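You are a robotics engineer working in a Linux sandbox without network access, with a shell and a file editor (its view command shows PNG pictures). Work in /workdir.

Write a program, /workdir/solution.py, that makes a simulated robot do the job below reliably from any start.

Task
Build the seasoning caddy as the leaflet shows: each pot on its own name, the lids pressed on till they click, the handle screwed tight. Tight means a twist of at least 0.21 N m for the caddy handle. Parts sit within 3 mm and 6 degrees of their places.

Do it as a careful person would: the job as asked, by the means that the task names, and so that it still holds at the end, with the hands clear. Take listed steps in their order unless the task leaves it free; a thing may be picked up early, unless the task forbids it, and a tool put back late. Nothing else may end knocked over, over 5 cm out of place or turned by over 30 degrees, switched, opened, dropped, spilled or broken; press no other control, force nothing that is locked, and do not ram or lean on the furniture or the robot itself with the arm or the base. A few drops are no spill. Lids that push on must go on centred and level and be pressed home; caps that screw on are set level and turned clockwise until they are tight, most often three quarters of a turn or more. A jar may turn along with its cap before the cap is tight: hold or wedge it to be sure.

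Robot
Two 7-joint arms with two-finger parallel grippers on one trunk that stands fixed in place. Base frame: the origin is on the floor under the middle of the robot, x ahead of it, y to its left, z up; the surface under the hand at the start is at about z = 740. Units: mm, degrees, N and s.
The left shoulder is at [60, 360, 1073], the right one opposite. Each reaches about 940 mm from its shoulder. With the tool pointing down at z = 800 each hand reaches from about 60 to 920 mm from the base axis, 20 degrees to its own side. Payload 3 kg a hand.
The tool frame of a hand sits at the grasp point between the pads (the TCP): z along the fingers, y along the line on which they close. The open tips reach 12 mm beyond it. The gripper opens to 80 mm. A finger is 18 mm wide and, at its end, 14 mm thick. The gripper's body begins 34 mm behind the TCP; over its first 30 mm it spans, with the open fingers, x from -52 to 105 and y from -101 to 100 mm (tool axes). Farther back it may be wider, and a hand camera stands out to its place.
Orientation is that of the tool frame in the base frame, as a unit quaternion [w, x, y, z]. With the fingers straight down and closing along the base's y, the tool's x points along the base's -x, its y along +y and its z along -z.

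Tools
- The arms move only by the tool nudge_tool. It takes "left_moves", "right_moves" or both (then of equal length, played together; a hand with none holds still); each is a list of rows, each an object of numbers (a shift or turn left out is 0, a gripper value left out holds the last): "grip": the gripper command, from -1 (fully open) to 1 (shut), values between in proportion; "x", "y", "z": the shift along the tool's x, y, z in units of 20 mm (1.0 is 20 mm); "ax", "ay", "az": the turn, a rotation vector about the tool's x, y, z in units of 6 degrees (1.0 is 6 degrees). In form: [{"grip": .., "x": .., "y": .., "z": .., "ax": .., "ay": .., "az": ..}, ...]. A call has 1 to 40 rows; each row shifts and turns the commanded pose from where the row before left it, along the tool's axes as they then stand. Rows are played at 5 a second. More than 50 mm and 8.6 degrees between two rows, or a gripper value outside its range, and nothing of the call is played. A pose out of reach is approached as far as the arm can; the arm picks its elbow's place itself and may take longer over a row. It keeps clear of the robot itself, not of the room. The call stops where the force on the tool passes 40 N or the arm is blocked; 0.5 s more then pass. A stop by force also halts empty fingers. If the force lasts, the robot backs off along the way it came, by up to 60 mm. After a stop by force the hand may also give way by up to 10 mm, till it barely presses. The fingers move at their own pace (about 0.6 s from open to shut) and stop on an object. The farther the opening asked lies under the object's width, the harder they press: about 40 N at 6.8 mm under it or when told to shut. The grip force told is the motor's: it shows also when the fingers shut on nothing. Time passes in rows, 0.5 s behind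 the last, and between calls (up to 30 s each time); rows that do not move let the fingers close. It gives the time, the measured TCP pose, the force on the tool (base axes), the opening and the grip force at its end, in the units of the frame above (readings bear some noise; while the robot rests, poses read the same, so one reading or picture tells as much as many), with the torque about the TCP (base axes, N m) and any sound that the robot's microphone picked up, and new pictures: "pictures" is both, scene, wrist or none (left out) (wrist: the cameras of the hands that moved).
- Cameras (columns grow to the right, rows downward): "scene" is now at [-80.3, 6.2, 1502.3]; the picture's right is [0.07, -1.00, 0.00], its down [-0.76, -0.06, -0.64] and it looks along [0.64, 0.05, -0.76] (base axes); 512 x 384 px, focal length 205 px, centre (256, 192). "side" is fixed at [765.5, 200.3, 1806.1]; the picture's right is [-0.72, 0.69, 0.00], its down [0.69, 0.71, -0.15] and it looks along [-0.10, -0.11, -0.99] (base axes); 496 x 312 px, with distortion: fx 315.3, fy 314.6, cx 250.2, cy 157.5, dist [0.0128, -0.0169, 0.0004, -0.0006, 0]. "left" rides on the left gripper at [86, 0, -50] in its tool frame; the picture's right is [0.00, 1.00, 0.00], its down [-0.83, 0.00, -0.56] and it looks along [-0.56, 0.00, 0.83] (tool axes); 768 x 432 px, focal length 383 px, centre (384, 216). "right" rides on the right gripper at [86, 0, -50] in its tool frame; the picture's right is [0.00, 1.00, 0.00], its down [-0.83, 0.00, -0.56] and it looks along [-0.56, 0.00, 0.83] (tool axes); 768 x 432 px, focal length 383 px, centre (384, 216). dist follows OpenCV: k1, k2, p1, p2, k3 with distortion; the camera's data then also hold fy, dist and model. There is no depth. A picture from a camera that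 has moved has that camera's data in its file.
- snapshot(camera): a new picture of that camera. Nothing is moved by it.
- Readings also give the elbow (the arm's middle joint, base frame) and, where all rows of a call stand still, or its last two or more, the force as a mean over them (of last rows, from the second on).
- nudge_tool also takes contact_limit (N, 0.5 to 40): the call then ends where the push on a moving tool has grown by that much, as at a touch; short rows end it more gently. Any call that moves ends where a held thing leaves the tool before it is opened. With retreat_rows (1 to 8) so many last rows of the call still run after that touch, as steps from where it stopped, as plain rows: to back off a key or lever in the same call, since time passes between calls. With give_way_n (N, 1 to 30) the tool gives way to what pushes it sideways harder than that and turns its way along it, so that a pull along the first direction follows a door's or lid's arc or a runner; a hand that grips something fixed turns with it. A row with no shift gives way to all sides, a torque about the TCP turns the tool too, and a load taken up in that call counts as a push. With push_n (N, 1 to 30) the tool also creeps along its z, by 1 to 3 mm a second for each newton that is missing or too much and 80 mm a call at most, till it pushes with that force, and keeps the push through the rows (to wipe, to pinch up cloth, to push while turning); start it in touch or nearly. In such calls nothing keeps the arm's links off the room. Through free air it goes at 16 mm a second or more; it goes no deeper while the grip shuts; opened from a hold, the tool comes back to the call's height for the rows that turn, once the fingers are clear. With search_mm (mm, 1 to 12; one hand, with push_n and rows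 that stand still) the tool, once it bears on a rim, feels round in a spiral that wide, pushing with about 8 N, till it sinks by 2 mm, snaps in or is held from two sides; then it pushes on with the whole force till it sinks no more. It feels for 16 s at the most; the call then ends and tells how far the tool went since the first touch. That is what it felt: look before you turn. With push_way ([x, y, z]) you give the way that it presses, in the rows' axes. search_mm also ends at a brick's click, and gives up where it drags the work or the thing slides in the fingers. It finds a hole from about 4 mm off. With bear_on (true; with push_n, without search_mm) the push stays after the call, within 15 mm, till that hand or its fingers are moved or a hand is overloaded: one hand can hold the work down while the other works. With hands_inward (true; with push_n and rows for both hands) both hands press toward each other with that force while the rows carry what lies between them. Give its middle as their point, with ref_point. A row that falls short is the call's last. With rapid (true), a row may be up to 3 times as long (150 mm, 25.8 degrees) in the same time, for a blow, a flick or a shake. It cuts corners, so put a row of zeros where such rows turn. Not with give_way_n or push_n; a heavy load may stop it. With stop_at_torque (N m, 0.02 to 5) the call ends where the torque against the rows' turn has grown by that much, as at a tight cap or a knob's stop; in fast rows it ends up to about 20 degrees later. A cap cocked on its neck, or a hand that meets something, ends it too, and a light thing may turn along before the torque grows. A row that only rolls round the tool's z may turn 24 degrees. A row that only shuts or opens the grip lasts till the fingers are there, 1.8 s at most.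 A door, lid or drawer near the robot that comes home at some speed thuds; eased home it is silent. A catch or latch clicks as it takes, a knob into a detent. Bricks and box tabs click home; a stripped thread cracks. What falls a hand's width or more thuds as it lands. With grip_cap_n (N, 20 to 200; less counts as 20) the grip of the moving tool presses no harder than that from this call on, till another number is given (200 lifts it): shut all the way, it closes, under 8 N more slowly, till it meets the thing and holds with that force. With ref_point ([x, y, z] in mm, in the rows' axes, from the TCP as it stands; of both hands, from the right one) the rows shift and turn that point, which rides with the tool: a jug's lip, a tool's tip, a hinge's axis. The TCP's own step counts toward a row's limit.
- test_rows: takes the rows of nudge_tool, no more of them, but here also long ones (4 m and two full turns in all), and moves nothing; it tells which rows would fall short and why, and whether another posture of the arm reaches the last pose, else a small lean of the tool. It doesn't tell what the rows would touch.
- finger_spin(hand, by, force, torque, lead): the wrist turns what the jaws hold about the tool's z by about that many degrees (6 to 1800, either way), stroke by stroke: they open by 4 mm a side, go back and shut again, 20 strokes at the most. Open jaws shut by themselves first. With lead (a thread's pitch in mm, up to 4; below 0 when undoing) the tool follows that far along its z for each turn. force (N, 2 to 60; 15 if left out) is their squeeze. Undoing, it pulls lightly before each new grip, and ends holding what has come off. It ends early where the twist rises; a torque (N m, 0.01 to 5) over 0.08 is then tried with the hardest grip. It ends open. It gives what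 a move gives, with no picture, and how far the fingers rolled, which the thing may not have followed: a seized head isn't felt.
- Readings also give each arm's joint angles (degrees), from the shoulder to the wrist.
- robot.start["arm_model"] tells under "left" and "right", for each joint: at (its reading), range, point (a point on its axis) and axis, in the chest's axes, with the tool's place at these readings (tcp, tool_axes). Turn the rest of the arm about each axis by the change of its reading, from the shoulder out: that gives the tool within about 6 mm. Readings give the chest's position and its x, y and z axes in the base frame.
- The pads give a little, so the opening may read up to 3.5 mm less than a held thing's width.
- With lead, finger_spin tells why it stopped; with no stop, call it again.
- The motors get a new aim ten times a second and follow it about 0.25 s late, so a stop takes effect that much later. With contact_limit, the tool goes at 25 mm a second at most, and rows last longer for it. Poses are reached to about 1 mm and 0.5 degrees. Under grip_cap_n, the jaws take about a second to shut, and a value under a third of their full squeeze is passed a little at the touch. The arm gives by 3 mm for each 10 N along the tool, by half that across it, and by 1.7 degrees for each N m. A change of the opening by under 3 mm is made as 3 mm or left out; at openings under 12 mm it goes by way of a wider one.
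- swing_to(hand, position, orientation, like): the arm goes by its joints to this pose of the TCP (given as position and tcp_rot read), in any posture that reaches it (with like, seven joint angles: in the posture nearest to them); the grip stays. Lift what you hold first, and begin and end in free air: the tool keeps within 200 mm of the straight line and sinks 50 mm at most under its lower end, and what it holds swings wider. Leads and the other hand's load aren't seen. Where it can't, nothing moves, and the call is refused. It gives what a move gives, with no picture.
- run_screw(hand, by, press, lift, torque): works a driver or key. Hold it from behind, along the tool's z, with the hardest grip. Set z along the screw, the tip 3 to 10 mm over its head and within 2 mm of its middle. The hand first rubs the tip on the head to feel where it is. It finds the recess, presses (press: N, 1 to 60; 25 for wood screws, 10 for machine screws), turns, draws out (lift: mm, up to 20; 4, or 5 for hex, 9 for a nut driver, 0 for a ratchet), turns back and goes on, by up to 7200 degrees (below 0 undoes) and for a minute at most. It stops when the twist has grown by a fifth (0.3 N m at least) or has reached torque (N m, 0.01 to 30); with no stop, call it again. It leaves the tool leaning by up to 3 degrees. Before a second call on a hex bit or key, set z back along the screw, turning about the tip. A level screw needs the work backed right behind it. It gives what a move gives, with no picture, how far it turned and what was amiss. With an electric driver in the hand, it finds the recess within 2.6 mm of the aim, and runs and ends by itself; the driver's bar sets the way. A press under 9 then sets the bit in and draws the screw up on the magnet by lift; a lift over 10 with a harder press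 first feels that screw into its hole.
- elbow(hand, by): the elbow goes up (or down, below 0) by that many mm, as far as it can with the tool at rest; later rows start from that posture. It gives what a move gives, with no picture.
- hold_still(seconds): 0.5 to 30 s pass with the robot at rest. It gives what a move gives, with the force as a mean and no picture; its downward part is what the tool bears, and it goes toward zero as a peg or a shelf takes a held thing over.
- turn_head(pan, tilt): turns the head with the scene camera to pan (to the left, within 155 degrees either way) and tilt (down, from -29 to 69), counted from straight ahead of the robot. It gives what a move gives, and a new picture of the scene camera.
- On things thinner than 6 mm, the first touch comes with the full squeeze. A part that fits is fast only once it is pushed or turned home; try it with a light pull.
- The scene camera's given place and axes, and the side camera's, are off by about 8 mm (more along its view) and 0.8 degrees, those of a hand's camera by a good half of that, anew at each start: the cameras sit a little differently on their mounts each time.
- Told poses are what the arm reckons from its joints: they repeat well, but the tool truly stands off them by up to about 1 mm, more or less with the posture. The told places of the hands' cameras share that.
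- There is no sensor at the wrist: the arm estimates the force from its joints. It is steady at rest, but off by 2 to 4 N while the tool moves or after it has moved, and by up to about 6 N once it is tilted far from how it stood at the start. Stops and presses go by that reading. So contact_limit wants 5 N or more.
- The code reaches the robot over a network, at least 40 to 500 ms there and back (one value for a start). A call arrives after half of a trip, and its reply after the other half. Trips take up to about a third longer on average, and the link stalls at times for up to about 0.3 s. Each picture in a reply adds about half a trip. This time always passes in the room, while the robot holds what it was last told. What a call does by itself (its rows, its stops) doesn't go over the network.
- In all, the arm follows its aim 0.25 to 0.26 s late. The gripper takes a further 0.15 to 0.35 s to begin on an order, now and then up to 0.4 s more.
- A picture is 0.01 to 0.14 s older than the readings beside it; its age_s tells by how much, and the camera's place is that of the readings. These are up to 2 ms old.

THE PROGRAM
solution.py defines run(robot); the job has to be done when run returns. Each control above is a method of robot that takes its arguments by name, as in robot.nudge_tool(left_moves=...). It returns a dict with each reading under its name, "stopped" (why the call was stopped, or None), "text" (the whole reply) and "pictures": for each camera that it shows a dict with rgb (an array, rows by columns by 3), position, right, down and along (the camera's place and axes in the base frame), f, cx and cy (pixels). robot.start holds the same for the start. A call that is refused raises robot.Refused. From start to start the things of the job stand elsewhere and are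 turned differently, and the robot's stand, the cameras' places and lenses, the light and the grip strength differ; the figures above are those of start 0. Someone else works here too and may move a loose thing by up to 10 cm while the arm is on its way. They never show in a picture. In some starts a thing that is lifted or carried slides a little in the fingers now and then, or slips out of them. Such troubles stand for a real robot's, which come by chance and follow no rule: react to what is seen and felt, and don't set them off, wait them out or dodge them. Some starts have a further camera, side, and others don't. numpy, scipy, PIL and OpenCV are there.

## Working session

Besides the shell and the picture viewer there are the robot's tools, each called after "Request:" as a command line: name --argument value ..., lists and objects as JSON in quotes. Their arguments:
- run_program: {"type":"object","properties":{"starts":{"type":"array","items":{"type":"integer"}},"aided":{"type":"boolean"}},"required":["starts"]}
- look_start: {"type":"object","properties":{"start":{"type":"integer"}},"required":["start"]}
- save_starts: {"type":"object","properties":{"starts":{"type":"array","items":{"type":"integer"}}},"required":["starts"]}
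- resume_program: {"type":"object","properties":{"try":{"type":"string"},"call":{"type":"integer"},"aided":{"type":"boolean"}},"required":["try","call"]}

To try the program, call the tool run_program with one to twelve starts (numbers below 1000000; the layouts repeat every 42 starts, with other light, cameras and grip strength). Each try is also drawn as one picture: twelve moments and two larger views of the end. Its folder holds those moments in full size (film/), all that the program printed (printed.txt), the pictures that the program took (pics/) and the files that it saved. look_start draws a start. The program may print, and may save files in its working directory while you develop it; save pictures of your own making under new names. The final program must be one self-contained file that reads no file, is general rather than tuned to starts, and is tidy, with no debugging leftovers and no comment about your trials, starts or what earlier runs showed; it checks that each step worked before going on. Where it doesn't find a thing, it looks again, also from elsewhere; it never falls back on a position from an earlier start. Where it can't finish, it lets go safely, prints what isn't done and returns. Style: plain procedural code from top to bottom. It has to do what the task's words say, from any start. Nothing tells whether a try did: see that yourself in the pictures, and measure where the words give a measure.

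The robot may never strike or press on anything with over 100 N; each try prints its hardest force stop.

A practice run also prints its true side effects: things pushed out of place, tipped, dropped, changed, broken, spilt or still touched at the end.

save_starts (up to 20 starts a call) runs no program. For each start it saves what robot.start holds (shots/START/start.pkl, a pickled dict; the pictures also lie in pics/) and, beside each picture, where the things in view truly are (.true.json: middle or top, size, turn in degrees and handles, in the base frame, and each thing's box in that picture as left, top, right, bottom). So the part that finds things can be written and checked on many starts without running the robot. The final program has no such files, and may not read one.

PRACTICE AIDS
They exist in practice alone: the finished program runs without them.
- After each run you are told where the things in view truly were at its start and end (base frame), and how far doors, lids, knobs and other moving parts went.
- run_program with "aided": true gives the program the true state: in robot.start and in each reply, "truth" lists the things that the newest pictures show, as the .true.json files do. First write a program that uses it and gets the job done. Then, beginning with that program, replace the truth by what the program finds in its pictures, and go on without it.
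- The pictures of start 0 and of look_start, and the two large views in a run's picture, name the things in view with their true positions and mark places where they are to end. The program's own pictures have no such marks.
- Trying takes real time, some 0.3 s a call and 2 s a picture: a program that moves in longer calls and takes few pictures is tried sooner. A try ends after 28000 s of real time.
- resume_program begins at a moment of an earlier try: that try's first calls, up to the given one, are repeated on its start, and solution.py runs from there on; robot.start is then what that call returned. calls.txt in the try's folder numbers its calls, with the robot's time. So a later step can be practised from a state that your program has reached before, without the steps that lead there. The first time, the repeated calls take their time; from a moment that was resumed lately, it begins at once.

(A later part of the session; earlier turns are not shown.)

```bash
cd /workdir/dev; cat p1_vision.py
```

```text
"""Build the seasoning caddy: well plate, four pots, four lids, handle.

Lengths are in mm and angles in degrees. A pose is a 4x4 matrix; the frame of a
part has its origin in the middle of its underside and z along its axis.
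"""
from collections import namedtuple
from itertools import product

import cv2
import numpy as np
from scipy.ndimage import gaussian_filter, map_coordinates
from scipy.optimize import least_squares
from scipy.spatial.transform import Rotation

TABLE = 740.0
SIDE = {"left": 1, "right": -1}
SHOULDER = {"left": np.array([60, 360, 1073]), "right": np.array([60, -360, 1073])}
OTHER = {"left": "right", "right": "left"}
QUARTERS = [(1, 1), (-1, 1), (-1, -1), (1, -1)]
POTS = ["herb pot", "peanut pot", "chilli pot", "sugar pot"]  # in the order of QUARTERS
LIDS = ["lid 1", "lid 2", "lid 3", "lid 4"]
STEPS = [["plate"], POTS, LIDS, ["handle"]]
PARTS = sum(STEPS, [])
WELL_OFFSET, WELL_RADIUS, PIN_OFFSET = 42.0, 27.75, 73.0

# Where the parts belong, in the frame of the base.
SEATS = {"plate": (0, 0, 36), "handle": (0, 0, 39),
         **{name: (i * WELL_OFFSET, j * WELL_OFFSET, z) for names, z in ((POTS, 7), (LIDS, 70))
            for name, (i, j) in zip(names, QUARTERS)}}

# Log colour ratios (red/green, green/blue), counted from those of the table.
COLOURS = {"table": (0, 0), "grey": (-0.61, -0.12), "green": (-0.95, 0.56),
           "yellow": (-0.37, 0.6), "red": (0.35, 0.07), "wood": (-0.17, 0.28)}
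FILLING = dict(zip(POTS, ["green", "yellow", "red", "grey"]))

# Rounded boxes: x, y, bottom, top, half length, half width, corner radius.
SOLIDS = {
    "base": [(0, 0, 0, 4.5, 84, 84, 10), (0, 0, 0, 36, 7.5, 7.5, 7.5), (0, 0, 0, 52, 3, 3, 3)]
    + [(i * PIN_OFFSET, j * PIN_OFFSET, 0, 43, 5.3, 5.3, 5.3) for i, j in QUARTERS],
    "plate": [(0, 0, 0, 3, 84, 84, 10)],
    "pot": [(0, 0, 0, 70, 27, 27, 27)],
    "lid": [(0, 0, 0, 12, 27, 27, 27), (0, 0, 0, 28, 7.5, 7.5, 7.5)],
    "handle": [(0, 0, 0, 2, 12, 12, 12), (0, 0, 0, 115, 5, 5, 5), (0, 0, 92, 112, 16, 16, 16)],
    "leaflet": [(150, 0, -200, 300, 150, 214, 0)],
    "wall": [(0, 0, 0, 2000, 2000, 100, 0)],
    "palm": [(0, 0, -110, -34, 22, 102, 8), (-37, 0, -110, -58, 15, 35, 4),
             (85, 0, -85, -36, 20, 48, 6), (45, 0, -95, -55, 25, 25, 4),
             (0, 0, -260, -110, 58, 58, 58)],
}

# Where a part can be gripped, how wide it is there, and the opening to come in with. A part that
# is hard to reach is taken short, by the finger tips, and the plate aside, by its nearer wells.
# A pot that lies with no room at its sides is taken endwise.
Grip = namedtuple("Grip", "height width opening short aside endwise", defaults=[0, 0, False])
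GRIPS = {"plate": [Grip(3, 64.5, 80), Grip(3, 29.7, 50, aside=WELL_OFFSET)],
         "pot": [Grip(58, 54, 78), Grip(58, 54, 78, short=9)],
         "lid": [Grip(25, 15, 38), Grip(22, 15, 38, short=8)],
         "handle": [Grip(103, 31, 48)],
         "lying pot": [Grip(58, 54, 78), Grip(35, 70, 80, short=18, endwise=True)],
         "lying handle": [Grip(103, 31, 48), Grip(60, 10, 30), Grip(40, 10, 30)]}

# A part in the hand: its pose in the tool frame, its width there, the hand's spin on it.
Held = namedtuple("Held", "name pose width spin")

# A place of the hand on a part, and a planned carry. Spins turn the hand about the part's axis,
# the pitch leans it on the part.
Place = namedtuple("Place", "cost spin yaw lean")
Way = namedtuple("Way", "cost hand grip pitch pick_spin target drop_spin")

# An arm's joint angles, the distance from its shoulder to its wrist, and its elbow's place.
Posture = namedtuple("Posture", "joints reach elbow")

arms = {}  # per hand: commanded pose, camera correction, latest readings, what it holds
things = {}  # pose of each thing that has been found
done = set()  # names of the parts that are in their places
fast = set()  # names of the lids that have clicked, and of the handle once it is tight
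missed = []  # tool poses at which a grasp has failed
seen = {}  # the latest survey
link = {}  # the robot, its latest readings and the clicks it has heard


# ---------------------------------------------------------------- geometry

def pose(position=(0, 0, 0), yaw=0.0, pitch=0.0, roll=0.0):
    """Pose turned by yaw about z; a positive pitch tips its z axis back from its x axis."""
    result = np.eye(4)
    result[:3, :3] = Rotation.from_euler("ZYX", [yaw, -pitch, roll], degrees=True).as_matrix()
    result[:3, 3] = position
    return result


def tool_pose(position, yaw=0.0, pitch=0.0, roll=0.0):
    """Fingers down, camera behind them as seen along yaw; pitch leans the fingers ahead."""
    return pose(position, yaw, pitch, roll) @ np.diag([-1.0, 1, -1, 1])


def small_step(values):
    """Pose made of a shift and a rotation vector."""
    result = np.eye(4)
    result[:3, :3] = Rotation.from_rotvec(values[3:], degrees=True).as_matrix()
    result[:3, 3] = values[:3]
    return result


def step_between(first, second):
    """Shift and rotation vector from one pose to another, along the axes of the first."""
    step = np.linalg.inv(first) @ second
    return np.r_[step[:3, 3], Rotation.from_matrix(step[:3, :3]).as_rotvec(degrees=True)]


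def shifted(frame, x=0.0, y=0.0, z=0.0):
    return pose((x, y, z)) @ frame


def transform(frame, points):
    return points @ frame[:3, :3].T + frame[:3, 3]


def unit(vectors):
    return vectors / (np.linalg.norm(vectors, axis=-1, keepdims=True) + 1e-9)


def dot(first, second):
    return (first * second).sum(-1)


def angle(x, y):
    return np.degrees(np.arctan2(y, x))


def heading(vector):
    return angle(vector[..., 0], vector[..., 1])


def tilt(frame):
    return np.degrees(np.arccos(np.clip(frame[..., 2, 2], -1, 1)))


def lean(tool_frame):
    return 180 - tilt(tool_frame)


def lying(frame):
    return 50 < tilt(frame) < 130


def kind(name):
    return next(key for key in SOLIDS if key in name)


def shape(name, frame):
    return "lying " + kind(name) if lying(frame) and kind(name) in ("pot", "handle") else kind(name)


def finger_solids(gap):
    return [(0, side * (gap / 2 + thick / 2), bottom, top, half, thick / 2, 2)
            for side in (1, -1)
            for bottom, top, half, thick in ((0, 12, 9, 16), (-12, 0, 10, 22), (-34, -12, 11, 28))]


def solid_distance(points, solids):
    """Signed distance from points to the nearest of some rounded boxes."""
    nearest = np.full(points.shape[:-1], np.inf)
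    for x, y, bottom, top, length, width, radius in solids:
        dx = abs(points[..., 0] - x) - length + radius
        dy = abs(points[..., 1] - y) - width + radius
        flat = np.hypot(dx.clip(0), dy.clip(0)) + np.maximum(dx, dy).clip(None, 0) - radius
        dz = abs(points[..., 2] - (top + bottom) / 2) - (top - bottom) / 2
        gap = np.hypot(flat.clip(0), dz.clip(0)) + np.maximum(flat, dz).clip(None, 0)
        nearest = np.minimum(nearest, gap)
    return nearest


def distance(points, scene):
    """Signed distance from points to the nearest of some things, given as {name: pose}."""
    nearest = np.full(points.shape[:-1], np.inf)
    for name, frame in scene.items():
        local = transform(np.linalg.inv(frame), points)
        gap = solid_distance(local, SOLIDS[kind(name)])
        if name == "plate":
            from_well = np.linalg.norm(abs(local[..., :2]) - WELL_OFFSET, axis=-1)
            gap = np.maximum(gap, WELL_RADIUS - from_well)
        nearest = np.minimum(nearest, gap)
    return nearest


def skin(solids):
    """Points on the surface of some rounded boxes."""
    points = []
    for solid in solids:
        x, y, bottom, top, length, width, radius = solid
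        spans = (-length, length), (-width, width), (bottom, top)
        axes = [np.linspace(low, high, int((high - low) / 13) + 2) for low, high in spans]
        grid = np.stack(np.meshgrid(*axes), -1).reshape(-1, 3)
        inner = np.array([length, width]) - radius
        core = grid[:, :2].clip(-inner, inner)
        beyond = grid[:, :2] - core
        reach = np.linalg.norm(beyond, axis=1, keepdims=True).clip(None, radius)
        grid[:, :2] = core + unit(beyond) * reach + (x, y)
        points.append(grid[solid_distance(grid, [solid]) > -1])
    return np.vstack(points)


# ---------------------------------------------------------------- pictures

def make_view(hand, picture, tool, gap):
    """A hand camera's picture with its pose, colour classes and edge channels."""
    rgb = picture["rgb"].astype(np.float32)
    soft = cv2.GaussianBlur(rgb, (0, 0), 0.8) + 4
    chroma = np.log(soft[..., :2] / soft[..., 1:])
    reddish = chroma[..., 0] > 0.42
    table = arms[hand].setdefault("table colour", np.median(chroma[reddish], axis=0))
    likeness = {name: np.exp(-((chroma - table - centre) ** 2).sum(2) / 0.034)
                for name, centre in COLOURS.items()}
    total = sum(likeness.values()) + 0.02
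    colours = {name: (value / total).astype(np.float32) for name, value in likeness.items()}
    level = np.median(soft[..., 0][reddish]) if reddish.any() else 128.0
    colours["black"] = colours["grey"] * (4 - 4.5 * soft[..., 0] / level).clip(0, 1)
    steel = rgb[..., 2] - rgb[..., 0] * np.exp(-table.sum())
    wood = rgb[..., 1] - rgb[..., 2] * np.exp(table[1] + 0.3)
    camera = np.eye(4)
    axes = np.column_stack([picture["right"], picture["down"], picture["along"]])
    camera[:3, :3] = Rotation.from_matrix(axes).as_matrix()
    camera[:3, 3] = picture["position"]
    channels = np.array([steel, 2 * wood], np.float32) * 100 / level
    lines = cv2.morphologyEx(channels[0], cv2.MORPH_TOPHAT, np.ones((7, 7)))
    colours["line"] = np.tanh(lines / 20)
    slopes = np.array([gaussian_filter(channels, (0, 1, 1), order) for order in ((0, 0, 1), (0, 1, 0))])
    colours["edge"] = np.tanh((np.hypot(*slopes[:, 0]) / 3) ** 2)
    return {"hand": hand, "tool": tool, "gap": gap, "told": camera, "f": picture["f"],
            "centre": np.array([picture["cx"], picture["cy"]]) - 0.5, "colours": colours,
            "size": np.array(rgb.shape[1::-1]), "slopes": slopes}


def camera_pose(view):
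    return view["told"] @ arms[view["hand"]]["correction"]


def project(view, points):
    local = transform(np.linalg.inv(camera_pose(view)), points)
    return view["f"] * local[..., :2] / local[..., 2:].clip(1) + view["centre"]


# ---------------------------------------------------------------- measuring by edges

def ring(radius, z, centre=(0, 0), sense=1, tube=0.0, end=0, channel=0):
    """Edge samples: point, tangent (material on its left), tube radius, end, channel."""
    angles = np.linspace(0, 2 * np.pi, int(np.clip(2.5 * radius, 10, 64)), endpoint=False)
    return [(centre[0] + radius * np.cos(a), centre[1] + radius * np.sin(a), z,
             -sense * np.sin(a), sense * np.cos(a), 0, tube, end, channel) for a in angles]


def square(half, z):
    return [(half * i - t * j, half * j + t * i, z, -j, i, 0, 0, 0, 0)
            for i, j in ((1, 0), (0, 1), (-1, 0), (0, -1)) for t in np.linspace(-62, 62, 32)]


def shaft(radius, bottom, top, channel=0):
    return [(0, 0, z, 0, 0, sense, radius, 0, channel)
            for sense in (1, -1) for z in np.arange(bottom, top, 2.0)]


def rounded_end(radius, z, tube, end, channel=0):
    return [row for sense in (1, -1)
            for row in ring(radius - tube, z - end * tube, (0, 0), sense, tube, end, channel)]


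def holes(radius, z, offset, quarters=QUARTERS):
    return [row for i, j in quarters for row in ring(radius, z, (i * offset, j * offset), -1)]


RIM = ring(25.6, 68.9, tube=1.5) + ring(25.6, 68.9, sense=-1, tube=1.5)
KNOB = shaft(15.8, 94, 111, 1) + rounded_end(15.8, 116, 5, 1, 1)
EDGES = {
    "base": holes(26.2, 7, WELL_OFFSET, QUARTERS[:3]) + square(83.3, 7),
    "plate": holes(WELL_RADIUS, 3, WELL_OFFSET) + holes(3.3, 3, PIN_OFFSET) + square(84, 3),
    "pot": RIM,
    "lid": ring(26.65, 9.4),
    "handle": ring(12, 2) + KNOB + rounded_end(15.8, 91.5, 2, -1, 1),
    "lying handle": shaft(4.2, 22, 84) + KNOB + rounded_end(12, 0, 1.5, -1),
    "lying pot": RIM,
}


def outline(name, frame, view, scene):
    """The part's edges that this view shows: points, outward directions (part frame), channels."""
    edges = np.array(EDGES[shape(name, frame)], float)
    eye = camera_pose(view)[:3, 3]
    rays = transform(np.linalg.inv(frame), eye) - edges[:, :3]
    outward = unit(np.cross(edges[:, 3:6], rays))
    points = edges[:, :3] + outward * edges[:, 6:7]
    on_hull = ((outward[:, :2] * edges[:, :2]).sum(1) > 0) & (outward[:, 2] * edges[:, 7] > 0)
    pixels = project(view, transform(frame, points))
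    keep = ((edges[:, 7] == 0) | on_hull) & ((pixels > 6) & (pixels < view["size"] - 7)).all(1)
    if name in POTS:
        keep &= points @ frame[2, :3] > 0  # of a lying pot's rim, only the upper half is clear
    points, outward, channels = points[keep], outward[keep], edges[keep, 8].astype(int)
    start = transform(frame, points + 1.5 * outward)
    sight = start[:, None] + np.linspace(0.015, 0.9, 90)[:, None] * (eye - start)[:, None]
    blockers = {other: place for other, place in scene.items()
                if other != name and kind(other) not in ("wall", "leaflet")}
    if kind(name) in ("base", "handle"):
        blockers[name] = frame
    in_tool = transform(np.linalg.inv(view["tool"]), sight)
    free = np.minimum(distance(sight, blockers),
                      solid_distance(in_tool, finger_solids(view["gap"]))).min(1) > 0
    return points[free], outward[free], channels[free]


def edge_strength(slopes, channels, pixels, normals):
    """How steeply the picture falls along the normals at pixels of shape (edges, places, 2)."""
    where = [np.broadcast_to(channels[:, None], pixels.shape[:2]), pixels[..., 1], pixels[..., 0]]
    return -sum(map_coordinates(slope, where, order=1) * normals[:, axis, None]
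                for axis, slope in enumerate(slopes))


def match_edges(name, frame, view, scene, window, search):
    """Pair outline points with edges of the picture, after a shift of up to search mm."""
    points, outward, channels = outline(name, frame, view, scene)
    pixels = project(view, transform(frame, points))
    across = project(view, transform(frame, points + outward)) - pixels
    normals = unit(across)
    if search and len(points):
        steps = np.linspace(-search, search, 31) * np.median(np.linalg.norm(across, axis=1))
        shifts = np.stack(np.meshgrid(steps, steps), -1).reshape(-1, 2)
        blurred = gaussian_filter(view["slopes"], (0, 0, 2, 2))
        votes = edge_strength(blurred, channels, pixels[:, None] + shifts, normals)
        pixels = pixels + shifts[np.tanh(votes / 2).sum(0).argmax()]
    offsets = np.arange(-window, window + 0.1, 0.25)
    probes = pixels[:, None] + offsets[:, None] * normals[:, None]
    strength = edge_strength(view["slopes"], channels, probes, normals).clip(0)
    peak = (strength * np.exp(-(offsets / window) ** 2)).argmax(1)
    hump = strength ** 4 * (abs(offsets - offsets[peak, None]) < 1.6)
    found = pixels + normals * (hump @ offsets / (hump.sum(1) + 1e-9))[:, None]
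    return points, found, normals, np.tanh(strength[np.arange(len(peak)), peak] / 3)


def measure(name, guess, views, scene, spread, search=8.0):
    """Fit a part's outline to views. spread: how far its shifts and turns may be off.

    Gives the pose and the share of the visible outline that lies on edges of the pictures.
    """
    pivot = pose((0, 0, 0 if name == "base" else GRIPS[kind(name)][0].height))

    def placed(trial):
        return guess @ pivot @ small_step(trial) @ np.linalg.inv(pivot)

    def misses(trial):
        frame = placed(trial)
        return np.concatenate([((project(view, transform(frame, points)) - found) * normals).sum(1)
                               for view, (points, found, normals, _) in zip(views, matches)])

    def residuals(trial):
        softened = np.arcsinh(misses(trial) * 8 / window)
        return np.r_[weight * softened * np.sqrt(40 / len(weight)), trial / spread]

    values = np.zeros(6)
    for window, shift in ((8, search), (5, 0), (3, 0), (3, 0)):
        matches = [match_edges(name, placed(values), view, scene, window, shift) for view in views]
        weight = np.concatenate([match[3] for match in matches])
        if len(weight) < 20:
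            return guess, 0.0
        values = least_squares(residuals, values, method="lm", max_nfev=150).x
    return placed(values), np.mean((abs(misses(values)) < 1.5) & (weight > 0.4))
```

```bash
cd /workdir/dev; cat p2_find.py
```

```text
# ---------------------------------------------------------------- finding things

CELL = 2.5
MAP = np.stack(np.meshgrid(np.arange(240, 1100, CELL), np.arange(-800, 800, CELL), indexing="ij"), -1)


def layer(colour, z):
    """Map of how much a colour shows at a height over the table, as a mean over the survey."""
    if z not in seen["pixels"]:
        points = np.dstack([MAP, np.full(MAP.shape[:2], TABLE + z)])
        seen["pixels"][z] = [project(view, points).astype(np.float32) for view in seen["views"]]
    if (colour, z) not in seen["layers"]:
        total, count = 0.0, 1e-3
        for view, pixels in zip(seen["views"], seen["pixels"][z]):
            share = pixels / view["size"]
            shown = ((share > 0) & (share < 0.997)).all(2) & (
                (share[..., 1] < 0.75) | (abs(share[..., 0] - 0.5) < 0.13))
            value = cv2.remap(view["colours"][colour], pixels, None, cv2.INTER_LINEAR)
            total, count = total + value * shown, count + shown
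        seen["layers"][colour, z] = (total / count).astype(np.float32)
    return seen["layers"][colour, z]


def patch(inner, outer, x=0.0, y=0.0):
    grid = np.stack(np.meshgrid(*[np.arange(-outer, outer + 0.1, 1.25)] * 2), -1).reshape(-1, 2)
    radius = np.linalg.norm(grid, axis=1)
    return grid[(radius >= inner) & (radius <= outer)] + (x, y)


def strip(x_from, x_to, y_from, y_to):
    grid = np.meshgrid(np.arange(x_from, x_to + 0.1, 1.25), np.arange(y_from, y_to + 0.1, 1.25))
    return np.stack(grid, -1).reshape(-1, 2)


def clear_of(taken, room):
    """Mask of the map's cells on the table that keep some room from things."""
    on_table = cv2.blur(layer("table", 3) + layer("red", 3), (121, 121)) > 0.25
    free = distance(np.dstack([MAP, np.full(MAP.shape[:2], TABLE + 3)]), taken) > room
    return on_table & free & (MAP[..., 0] < 1040)


def around(frame, radius):
    return np.linalg.norm(MAP - frame[:2, 3], axis=2) < radius


def best_match(pattern, yaws, allowed=True):
    """Score and place of a pattern of (colour, height, points, share expected there).

    A share below zero asks for any other colour.
    """
    best = (-1.0, None)
    for yaw in yaws:
        parts = []
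        for colour, z, points, share in pattern:
            cells = np.rint(points @ pose(yaw=yaw)[:2, :2].T / CELL).astype(int)
            half = abs(cells).max()
            kernel = np.zeros((2 * half + 1,) * 2, np.float32)
            np.add.at(kernel, tuple((cells + half).T), 1 / len(cells))
            mean = cv2.filter2D(layer(colour, z), -1, kernel, borderType=cv2.BORDER_CONSTANT)
            parts.append(np.minimum(mean / share if share > 0 else (1 - mean) / -share, 1.15))
        score = (np.min(parts, axis=0) + np.mean(parts, axis=0)) / 2 * allowed
        cell = np.unravel_index(score.argmax(), score.shape)
        if score[cell] > best[0]:
            best = (score[cell], pose((*MAP[cell], TABLE), yaw))
    return best


def sheet():
    points = strip(-81, 81, -81, 81)
    return points[np.linalg.norm(abs(points) - WELL_OFFSET, axis=1) > 30]


def mark(name, x=0.0, y=0.0, z=0.0):
    """The piece of a pattern by which an upright part shows from above."""
    colour, height, points = {"plate": ("grey", 3, sheet()), "lid": ("black", 22, patch(0, 5)),
                              "pot": (FILLING.get(name), 53, patch(0, 13)),
                              "handle": ("wood", 104, patch(0, 12))}[kind(name)]
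    return colour, round(z) + height, points + (x, y), 0.9


def find_base():
    discs = [(FILLING[pot], 7, patch(17, 25, i * WELL_OFFSET, j * WELL_OFFSET), 0.8)
             for pot, (i, j) in zip(POTS, QUARTERS)]
    cross = np.vstack([strip(-80, 80, -12, 12), strip(-12, 12, -80, 80)])
    return best_match(discs + [("grey", 7, cross, 1)], range(0, 360, 6))


def find_plate(taken):
    wells = np.vstack([patch(0, 26, i * WELL_OFFSET, j * WELL_OFFSET) for i, j in QUARTERS])
    border = strip(-94, 94, -94, 94)
    border = border[abs(border).max(1) > 87]
    matches = []
    for z in (3, 12, 17):
        score, frame = best_match([("grey", z, sheet(), 1), ("grey", z, wells, -1),
                                   ("grey", z, border, -1)], range(0, 90, 5), clear_of(taken, 40))
        matches.append((score, shifted(frame, z=z - 3)))
    return max(matches, key=lambda match: match[0])


def find_fallen_plate(taken, base):
    """Some matches, the best first, for a plate that rests on anything, level or aslant: its
    middle hole between four bare ribs."""
    ribs = np.vstack([strip(-60, 60, -6, 6), strip(-6, 6, -60, 60)])
    ribs = ribs[np.linalg.norm(ribs, axis=1) > 11]
    rims = np.vstack([patch(24, 31, i * WELL_OFFSET, j * WELL_OFFSET) for i, j in QUARTERS])
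    room, off_base, matches = clear_of(taken, 50), ~around(base, 20), []
    for z in range(5, 80, 5):
        score, frame = best_match([("edge", z, patch(0, 4), 0.8), ("edge", z, ribs, -0.9),
                                   ("edge", z, patch(9, 20), -0.9), ("edge", z, rims, 0.35),
                                   ("grey", z, ribs, 1)], range(0, 90, 6), room & (off_base | (z > 30)))
        matches.append((score, shifted(frame, z=z - 3)))
    best = sorted(matches, key=lambda match: -match[0])[:5]
    return best + [(score, frame @ pose(yaw=yaw, pitch=25) @ pose(yaw=-yaw))
                   for score, frame in best if frame[2, 3] > TABLE + 25 for yaw in range(0, 360, 60)]


def find_standing_pot(name, taken):
    return best_match([("grey", 69, patch(24.5, 26.5), 0.8), ("grey", 69, patch(30, 34), -0.9),
                       mark(name)], [0], clear_of(taken, 15))


def find_lying_pot(name, taken):
    """Some matches, the best first, for the bright arc of a pot's rim and the body behind it.
    The red filling is too like the table, so there the arc of the pot's bottom has to do."""
    def arc(x, offsets):
        return np.array([[x, side * y] for y in offsets for side in (1, -1)])

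    rim = [("line", 52, arc(0, (1, 4, 7, 10)), 0.65), ("line", 47, arc(0, (13, 15, 17, 19)), 0.6),
           ("line", 39, arc(0, (21, 23, 24)), 0.45), ("line", 52, strip(6, 10, -10, 10), -0.95)]
    body = [(FILLING[name], 42, strip(-62, -42, -14, 14), 0.5),
            ("table", 24, strip(-62, -20, 10, 22), -1), ("table", 24, strip(-62, -20, -22, -10), -1)]
    if FILLING[name] == "red":
        body = [("line", 52, arc(-68, (1, 4, 7, 10)), 0.25)]
    rim_room, body_room, matches = clear_of(taken, 0), clear_of(taken, 8), []
    for yaw in range(0, 360, 18):
        from_middle = np.rint(pose(yaw=yaw)[:2, 0] * 40 / CELL).astype(int)
        matches.append(best_match(rim + body, (yaw - 6, yaw, yaw + 6),
                                  rim_room & np.roll(body_room, from_middle, (0, 1))))
    return [(score, frame @ pose((-69, 0, 27), pitch=-90))
            for score, frame in sorted(matches, key=lambda match: -match[0])[:4]]


def find_lid(taken):
    return best_match([("grey", 9, patch(12, 25), 1), ("grey", 9, patch(30, 35), -1),
                       mark("lid")], [0], clear_of(taken, 15))


def find_lying_handle(taken):
    beside = np.vstack([strip(-80, -20, 10, 15), strip(-80, -20, -15, -10)])
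    score, frame = best_match([("wood", 16, strip(-13, 13, -13, 13), 0.85),
                               ("grey", 16, strip(-95, -18, -3, 3), 0.8), ("grey", 16, beside, -1),
                               ("wood", 16, patch(25, 30), -0.9)],
                              range(0, 360, 5), clear_of(taken, 0))
    return score, frame @ pose((-102, 0, 12), pitch=-87.7)


def find_leaflet():
    sides = np.vstack([strip(-2, 6, 217, 225), strip(-2, 6, -225, -217)])
    score, frame = best_match([("grey", 3, strip(4, 16, -200, 200), 1), ("grey", 3, sides, -1),
                               ("grey", 3, strip(-14, -4, -200, 200), -1)], range(-12, 13, 2))
    return score, frame @ pose(pitch=-27)


def find_walls():
    """Whatever lies beyond the table's left and right edges counts as a wall."""
    on_table = (layer("table", 3) + layer("red", 3))[(MAP[:, 0, 0] > 520) & (MAP[:, 0, 0] < 850)]
    across = MAP[0, on_table.mean(0) > 0.6, 1]
    if len(across):
        things["left wall"] = pose((0, across.max() + 100, 0))
        things["right wall"] = pose((0, across.min() - 100, 0))


def find_standing_handle(taken):
    return best_match([("wood", 110, patch(0, 14), 0.7), ("wood", 98, patch(0, 14), 0.8),
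                       ("wood", 104, patch(30, 36), -0.9), ("grey", 3, patch(8, 11), 0.5)],
                      [0], clear_of(taken, 10))


def find_caddy(former):
    """The base with the plate and whatever else is in place, near where it was."""
    pattern = [mark("plate", z=36)]
    for pot, lid in zip(POTS, LIDS):
        top = lid if lid in done else pot
        discs = (FILLING[pot], 7, patch(0, 25, *SEATS[pot][:2]), 0.3)
        pattern.append(mark(top, *SEATS[top]) if top in done else discs)
    return best_match(pattern, heading(former[:2, 0]) + np.arange(-40, 41, 4), around(former, 130))


def find_in_seat(name, place):
    """A part in, or loosely on, a seat of the caddy."""
    z = place[2, 3] - TABLE
    score, frame = best_match([mark(name, z=z)], [heading(place[:2, 0])],
                              around(place, 35 if name in LIDS else 3))
    return score, shifted(frame, z=z)
```

```bash
cd /workdir/dev; cat p3_motion.py
```

```text
# ---------------------------------------------------------------- moving

PALM, FINGERS = skin(SOLIDS["palm"]), skin(finger_solids(2))
SWING_HEIGHT = 1000.0


def command(control, **arguments):
    reply = getattr(link["robot"], control)(**arguments)
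    link["readings"] = reply
    heard = str(reply.get("heard", ""))
    link["clicks"] += "snap" in heard or "click" in heard
    return reply


def reading(hand, name):
    return link["readings"][f"{hand}_{name}"]


def tool(hand):
    w, x, y, z = reading(hand, "tcp_rot")
    frame = pose(reading(hand, "position"))
    frame[:3, :3] = Rotation.from_quat([x, y, z, w]).as_matrix()
    return frame


def from_shoulder(hand, frame):
    """From the arm's shoulder to where the tool's axis meets the wrist."""
    return frame[..., :3, 3] - 207 * frame[..., :3, 2] - SHOULDER[hand]


def posture(hand, frames):
    """The posture with the elbow straight up for a tool pose, or for each of several."""
    line, along, side = from_shoulder(hand, frames), frames[..., :3, 2], SIDE[hand]
    forearm = line
    for _ in range(5):
        offset = unit(forearm - dot(forearm, along)[..., None] * along)
        wrist = line - 88 * offset
        reach = np.linalg.norm(wrist, axis=-1)
        slope = np.arccos(np.clip((reach ** 2 + 47600) / (786 * reach), -1, 1))[..., None] + 0.21
        across = unit(np.cross((0, 0, 1), wrist))
        forearm = np.cos(slope) * unit(wrist) + np.sin(slope) * np.cross(across, unit(wrist))
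    outward, below = np.cross(across, (0, 0, 1)), np.cross(across, forearm)
    upper_arm = wrist - 384 * forearm + 82.5 * below
    shoulder = angle(upper_arm[..., 2], dot(upper_arm, outward)) - 14.6
    elbow = angle(dot(forearm, outward), -forearm[..., 2]) + 90 - shoulder
    roll = -angle(dot(along, below), dot(along, across)) * side
    bend = np.degrees(np.arccos(dot(forearm, along)))
    twist = angle(-dot(offset, frames[..., :3, 0]), -dot(offset, frames[..., :3, 1])) * side
    joints = [-heading(wrist) * side, shoulder, 0, elbow, roll, bend, (twist + 225) % 360 - 225]
    return Posture(joints, reach, SHOULDER[hand] + upper_arm)


def wall_room(hand, point):
    """How far a point is from the table's edge on this hand's side, beyond which a wall may be."""
    wall = things.get(hand + " wall")
    return 150.0 if wall is None else SIDE[hand] * (wall[1, 3] - np.asarray(point)[..., 1]) - 100


def coordinates(hand, frame):
    """x, y, z, yaw, pitch, roll of a tool pose, the yaw counted within the wrist's range."""
    upright = Rotation.from_matrix(frame[:3, :3] @ np.diag([-1.0, 1, -1]))
    yaw, pitch, roll = upright.as_euler("ZYX", degrees=True)
    middle = heading(from_shoulder(hand, frame)) - 45 * SIDE[hand]
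    return np.r_[frame[:3, 3], (yaw - middle + 180) % 360 - 180 + middle, -pitch, roll]


def path(hand, start, goal, stride, turn):
    """Tool poses from start to goal, about stride mm and turn degrees apart. The line bends
    toward the shoulder where the arm would not reach."""
    first, last = coordinates(hand, start), coordinates(hand, goal)
    change = last - first
    count = int(max(np.linalg.norm(change[:3]) / stride, np.linalg.norm(change[3:]) / turn)) + 1
    poses = [tool_pose(place[:3], *place[3:]) for place in np.linspace(first, last, count + 1)]
    reaches = posture(hand, np.array(poses)).reach
    excess = (reaches - max(708, reaches[0], reaches[-1])).clip(0)
    return [shifted(frame, *(-by * unit(from_shoulder(hand, frame)[:2])))
            for frame, by in zip(poses, excess)]


def play(hand, poses, **limits):
    """Take the steps between these poses, from wherever the tool has been told to be."""
    steps = [step_between(*pair) / (20, 20, 20, 6, 6, 6) for pair in zip(poses, poses[1:])]
    rows = [dict(zip(("x", "y", "z", "ax", "ay", "az"), step.tolist())) for step in steps]
    return command("nudge_tool", **{hand + "_moves": rows}, **limits)["stopped"]


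def move(hand, goal, stride=32.0, turn=7.5, **limits):
    """Take the tool straight to a pose. Gives the reason if it was stopped on the way."""
    poses = path(hand, arms[hand]["aim"], goal, stride, turn)
    for first in range(0, len(poses) - 1, 40):
        leg = poses[first:first + 41]
        stopped = play(hand, leg, **limits)
        miss = step_between(leg[-1], tool(hand))
        if stopped or abs(miss).max() > 8:
            arms[hand]["aim"] = tool(hand)
            return stopped or "out of reach"
    arms[hand]["aim"] = goal @ small_step(miss * (0.4 if np.linalg.norm(miss[:3]) < 2 else 1))
    return None


def move_exactly(hand, goal):
    for _ in range(3):
        move(hand, goal, 20)
        miss = step_between(goal, tool(hand))
        if np.linalg.norm(miss[:3]) < 0.35 and np.linalg.norm(miss[3:]) < 0.15:
            break


def rise(hand, by, stride=15.0):
    move(hand, shifted(arms[hand]["aim"], z=by), stride)


def set_fingers(hand, opening, **limits):
    command("nudge_tool", **{hand + "_moves": [{"grip": 1 - opening / 40}]}, **limits)


def swing(hand, goal):
    """Go through free air by the joints, into the posture with the elbow up. Gives the reason
    if the arm was stopped; a refusal leaves it where it is."""
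    x, y, z, w = Rotation.from_matrix(goal[:3, :3]).as_quat()
    try:
        reply = command("swing_to", hand=hand, position=goal[:3, 3].tolist(), orientation=[w, x, y, z],
                        like=np.array(posture(hand, goal).joints).tolist())
    except link["robot"].Refused:
        return None
    arms[hand]["aim"] = tool(hand)
    return reply["stopped"]


def move_in_legs(hand, goal):
    """A long move. Under rows the elbow strays sideways, so near a wall it is set upright again
    after each short leg."""
    for _ in range(30):
        room = max(60, wall_room(hand, reading(hand, "elbow")))
        legs = path(hand, arms[hand]["aim"], goal, 0.7 * room, room / 5)
        stopped = move(hand, legs[1], 25 if arms[hand]["held"] else 32)
        upright = wall_room(hand, posture(hand, tool(hand)).elbow)
        if wall_room(hand, reading(hand, "elbow")) < min(150, upright - 25):
            command("elbow", hand=hand, by=100)
        if stopped or len(legs) == 2:
            break
    return stopped


def hand_points(opening, held=None):
    """Surface points of the hand, and of a part that it holds, in the tool frame."""
    points = [PALM, FINGERS + np.sign(FINGERS) * (0, opening / 2 - 1, 0)]
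    if held:
        points.append(transform(held.pose, skin(SOLIDS[kind(held.name)])))
    return np.vstack(points)


def others(*names):
    return {name: frame for name, frame in things.items() if name not in names}


def at_height(frame, z):
    return shifted(frame, z=z - frame[2, 3])


def pass_over(hand, goal):
    """Go up, across and down to a pose, just high enough to clear everything."""
    arm = arms[hand]
    points = hand_points(reading(hand, "finger_gap"), arm["held"])
    scene = others("left wall", "right wall", arm["held"] and arm["held"].name)
    start = arm["aim"]
    swept = np.vstack([transform(at_height(frame, 0), points)
                       for frame in path(hand, start, goal, 25, 12)])
    spare = 10 if arm["held"] else 0  # what is held may slide down
    height = max(start[2, 3], goal[2, 3], TABLE + 80 + spare - swept[:, 2].min())
    while height < 1120 and distance(swept + (0, 0, height - spare), scene).min() < 9:
        height += 5
    for waypoint in (at_height(start, height), at_height(goal, height), goal):
        if abs(step_between(arm["aim"], waypoint)).max() > 1.5 and move_in_legs(hand, waypoint):
            return False
    return True


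def go_to(hand, goal):
    """Reach a pose. Long ways go by the joints, but for those of a part that is held upright."""
    start = arms[hand]["aim"]
    change = coordinates(hand, goal) - coordinates(hand, start)
    far = np.linalg.norm(change[:2]) > 120 or np.linalg.norm(change[3:]) > 90
    steep = max(lean(start), lean(goal)) > 45
    if (steep and (far or abs(change[4]) > 25)) or (far and not arms[hand]["held"]):
        high = [at_height(frame, max(frame[2, 3], SWING_HEIGHT)) for frame in (start, goal)]
        if (start[2, 3] < SWING_HEIGHT and move_in_legs(hand, high[0])) or swing(hand, high[1]):
            return False
    return pass_over(hand, goal)


def park(hand):
    if not arms[hand]["parked"]:
        arms[hand]["parked"] = go_to(hand, tool_pose((400, 400 * SIDE[hand], 1075), 0, -10))


def travel(hand, goal):
    """Go to a pose with the other arm out of the way. False if something stopped the arm."""
    park(OTHER[hand])
    arms[hand]["parked"] = False
    return go_to(hand, goal)


def look(hand):
    picture = link["robot"].snapshot(camera=hand)["pictures"][hand]
    return make_view(hand, picture, tool(hand), reading(hand, "finger_gap"))


# ---------------------------------------------------------------- planning

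# The pitches at which a part is gripped to be fitted, stood up, and moved as it lies.
PITCHES = {"plate": (0, 6, 12, 18, 27, 36), "pot": (0, 10, 20, 30, 42), "lid": (0, 10, 20, 30, 37, 53),
           "handle": (0, 6, 12)}
STAND_UP, LYING = (66, 78), (66, 78, 90, 102, 114)


def grasp(grip, spin, pitch):
    """The tool's pose in the frame of a part that it holds."""
    across = pose(yaw=spin) @ tool_pose((-grip.aside, 0, grip.height), 0, pitch)
    return across @ pose((0, 0, -grip.short), 90 * grip.endwise)


def above_table(frame, opening):
    """The tool pose, raised if the finger tips would be under the table's top."""
    tips = np.array([[x, side * (opening / 2 + 12), 12] for x in (-8, 8) for side in (1, -1)])
    return shifted(frame, z=max(0.0, TABLE - transform(frame, tips)[:, 2].min()))


def posture_cost(hand, frames):
    """How awkward each of some tool poses is for an arm; infinite if it is out of its range."""
    (*_, roll, bend, twist), reach, elbow = posture(hand, frames)
    leans, room, wound = lean(frames), wall_room(hand, elbow), abs(twist + 45)
    # A nearly straight wrist drives the elbow out only if the tool leans and the arm is folded.
    bend = np.where(((leans < 4) & (bend > 2)) | ((reach > 680) & (bend > 10)), bend.clip(25), bend)
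    in_range = ((240 < reach) & (reach < 716) & (abs(roll) < 115) & (20 < bend) & (bend < 150)
                & (wound < 146) & (room > 80) & (leans < 80) & (frames[:, 1, 3] * SIDE[hand] > -240))
    cost = (leans / 2 + leans.clip(0, 40) ** 2 / 60 + (reach - 670).clip(0) ** 2 / 60
            + (40 - bend).clip(0) ** 2 / 20 + (abs(twist) + abs(roll)) / 30
            + (wound - 100).clip(0) * (600 - reach).clip(0) / 100 + np.maximum(130 - room, 0) ** 2 / 40)
    return np.where(in_range, cost, np.inf)


def hand_places(hand, name, frame, grip, pitch, opening, scene):
    """The best places at which the hand has room on a part at a pose."""
    if name == "plate":
        spins = range(0 if grip.aside else 45, 360, 90)
    elif lying(frame):
        spins = heading(frame[2, :2]) + np.add.outer((0, 180), (-24, -12, 0, 12, 24)).ravel()
    else:
        spins = heading(frame[:3, 3] - SHOULDER[hand]) - heading(frame[:2, 0]) + np.arange(0, 360, 15)
    poses = np.array([above_table(frame @ grasp(grip, spin, pitch), opening) for spin in spins])
    costs = posture_cost(hand, poses)
    scene = {other: place for other, place in scene.items() if other != name and (
        kind(other) in ("wall", "leaflet") or np.linalg.norm((place - frame)[:2, 3]) < 380)}
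    points, places = hand_points(opening), []
    if name == "plate":
        points = points[points[:, 2] < 1]  # the tips go into the wells only as far as they can
    for cost, spin, goal in sorted(zip(costs, spins, poses)):
        if cost == np.inf or sum(place.cost <= cost for place in places) >= 2:
            break
        placed = transform(goal, points)
        palm = placed[:len(PALM)]
        room = min(distance(placed, scene).min(), palm[:, 2].min() - TABLE - 14)
        if room < 1.5 or distance(palm, {name: frame}).min() < 1:
            continue
        rows, columns = np.rint((placed[placed[:, 2] < TABLE + 15, :2] - MAP[0, 0]) / CELL).T
        wood = map_coordinates(layer("wood", 12), [rows, columns], order=0).max(initial=0.45)
        askew = abs(goal[2, 1]) if lying(frame) else 0
        failures = sum(abs(step_between(miss, goal)).max() < 10 for miss in missed)
        cost += max(0, 12 - room) ** 2 / 4 + 120 * (wood - 0.45) + 60 * askew
        cost += grip.short + grip.aside / 2 + 25 * failures
        places.append(Place(cost, spin, coordinates(hand, goal)[3], lean(goal)))
    return sorted(places)[:2]


def picks(name, pitches, scene):
    """Hand, grip, pitch and the best places for every way of taking a part where it is."""
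    signed = {sign * pitch for pitch in pitches for sign in (1, -1)}
    for hand, grip, pitch in product(SIDE, GRIPS[shape(name, things[name])], signed):
        if abs(pitch) == 90 if grip.endwise else abs(pitch) >= 3 * grip.short:
            places = hand_places(hand, name, things[name], grip, pitch, grip.opening, scene)
            if places:
                yield hand, grip, pitch, places


def carries(name, targets, pitches):
    """Ways to carry a part to one of some places, cheapest first; the first place is the best."""
    if name == "plate" and things[name][2, 3] < TABLE + 12:
        pitches = [0]  # a plate that lies flat on something is held by the very tips of the fingers
    ways = []
    for hand, grip, pitch, places in picks(name, pitches, things):
        for rank, target in enumerate(targets):
            drops = hand_places(hand, name, target, grip, pitch, grip.width + 10, things)
            for start, end in product(places, drops):
                sweep = abs(start.yaw - end.yaw) * min(start.lean, end.lean) / 100
                ways.append(Way(rank + start.cost + end.cost + sweep, hand, grip, pitch,
                                start.spin, target, end.spin))
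    return sorted(ways, key=lambda way: way.cost)


def cheapest(ways):
    return min((way.cost for way in ways), default=np.inf)


def ways_to_seat(name):
    return [] if lying(things[name]) else carries(name, [seat(name)], PITCHES[kind(name)])


def free_spots(name, size):
    """Some places on the bare table with this much room around them, the handiest first."""
    bare = (layer("table", 3) + layer("red", 3) > 0.6).astype(np.uint8)
    room = cv2.distanceTransform(bare, cv2.DIST_L2, 5)[::8, ::8].ravel() * CELL
    spots = MAP[::8, ::8].reshape(-1, 2)
    points = np.c_[spots, np.full(len(spots), TABLE + 3)]
    room = np.minimum(room, distance(points, others(name))) - size
    from_caddy = np.linalg.norm(spots - things["base"][:2, 3], axis=1)
    detour = from_caddy + np.linalg.norm(spots - things[name][:2, 3], axis=1)
    cost = (detour / 4 + abs(spots[:, 0] - 540) / 2 + abs(spots[:, 1]) / 3
            + 2 * (50 - room).clip(0) + 2 * (190 + size - from_caddy).clip(0))
    chosen = []
    for index in np.argsort(cost):
        if room[index] > 10 and all(np.linalg.norm(spots[index] - spot) > 70 for spot in chosen):
            chosen.append(spots[index])
            if len(chosen) == 10:
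                break
    return [pose((*spot, TABLE)) for spot in chosen]


def ways_to_lay_down(name):
    """Carries that leave a lying part lying, with its top toward the robot."""
    resting = pose((-58, 0, 12), pitch=-87.7) if name == "handle" else pose((-35, 0, 27), pitch=-90)
    targets = [spot @ pose(yaw=yaw) @ resting for spot in free_spots(name, 75) for yaw in (135, 225)]
    return carries(name, targets, LYING)


def ways_to_pass_on(name, limit):
    """Carries to a place on the table from where a part gets to its seat at less than some cost."""
    size = {"plate": 120, "pot": 45, "lid": 35, "handle": 35}[kind(name)]
    source, targets = things[name], []
    for spot in free_spots(name, size):
        things[name] = spot
        if cheapest(ways_to_seat(name)) < limit:
            targets.append(spot)
    things[name] = source
    if lying(source):
        return carries(name, targets, STAND_UP) or ways_to_lay_down(name)
    return carries(name, targets, PITCHES[kind(name)])
```

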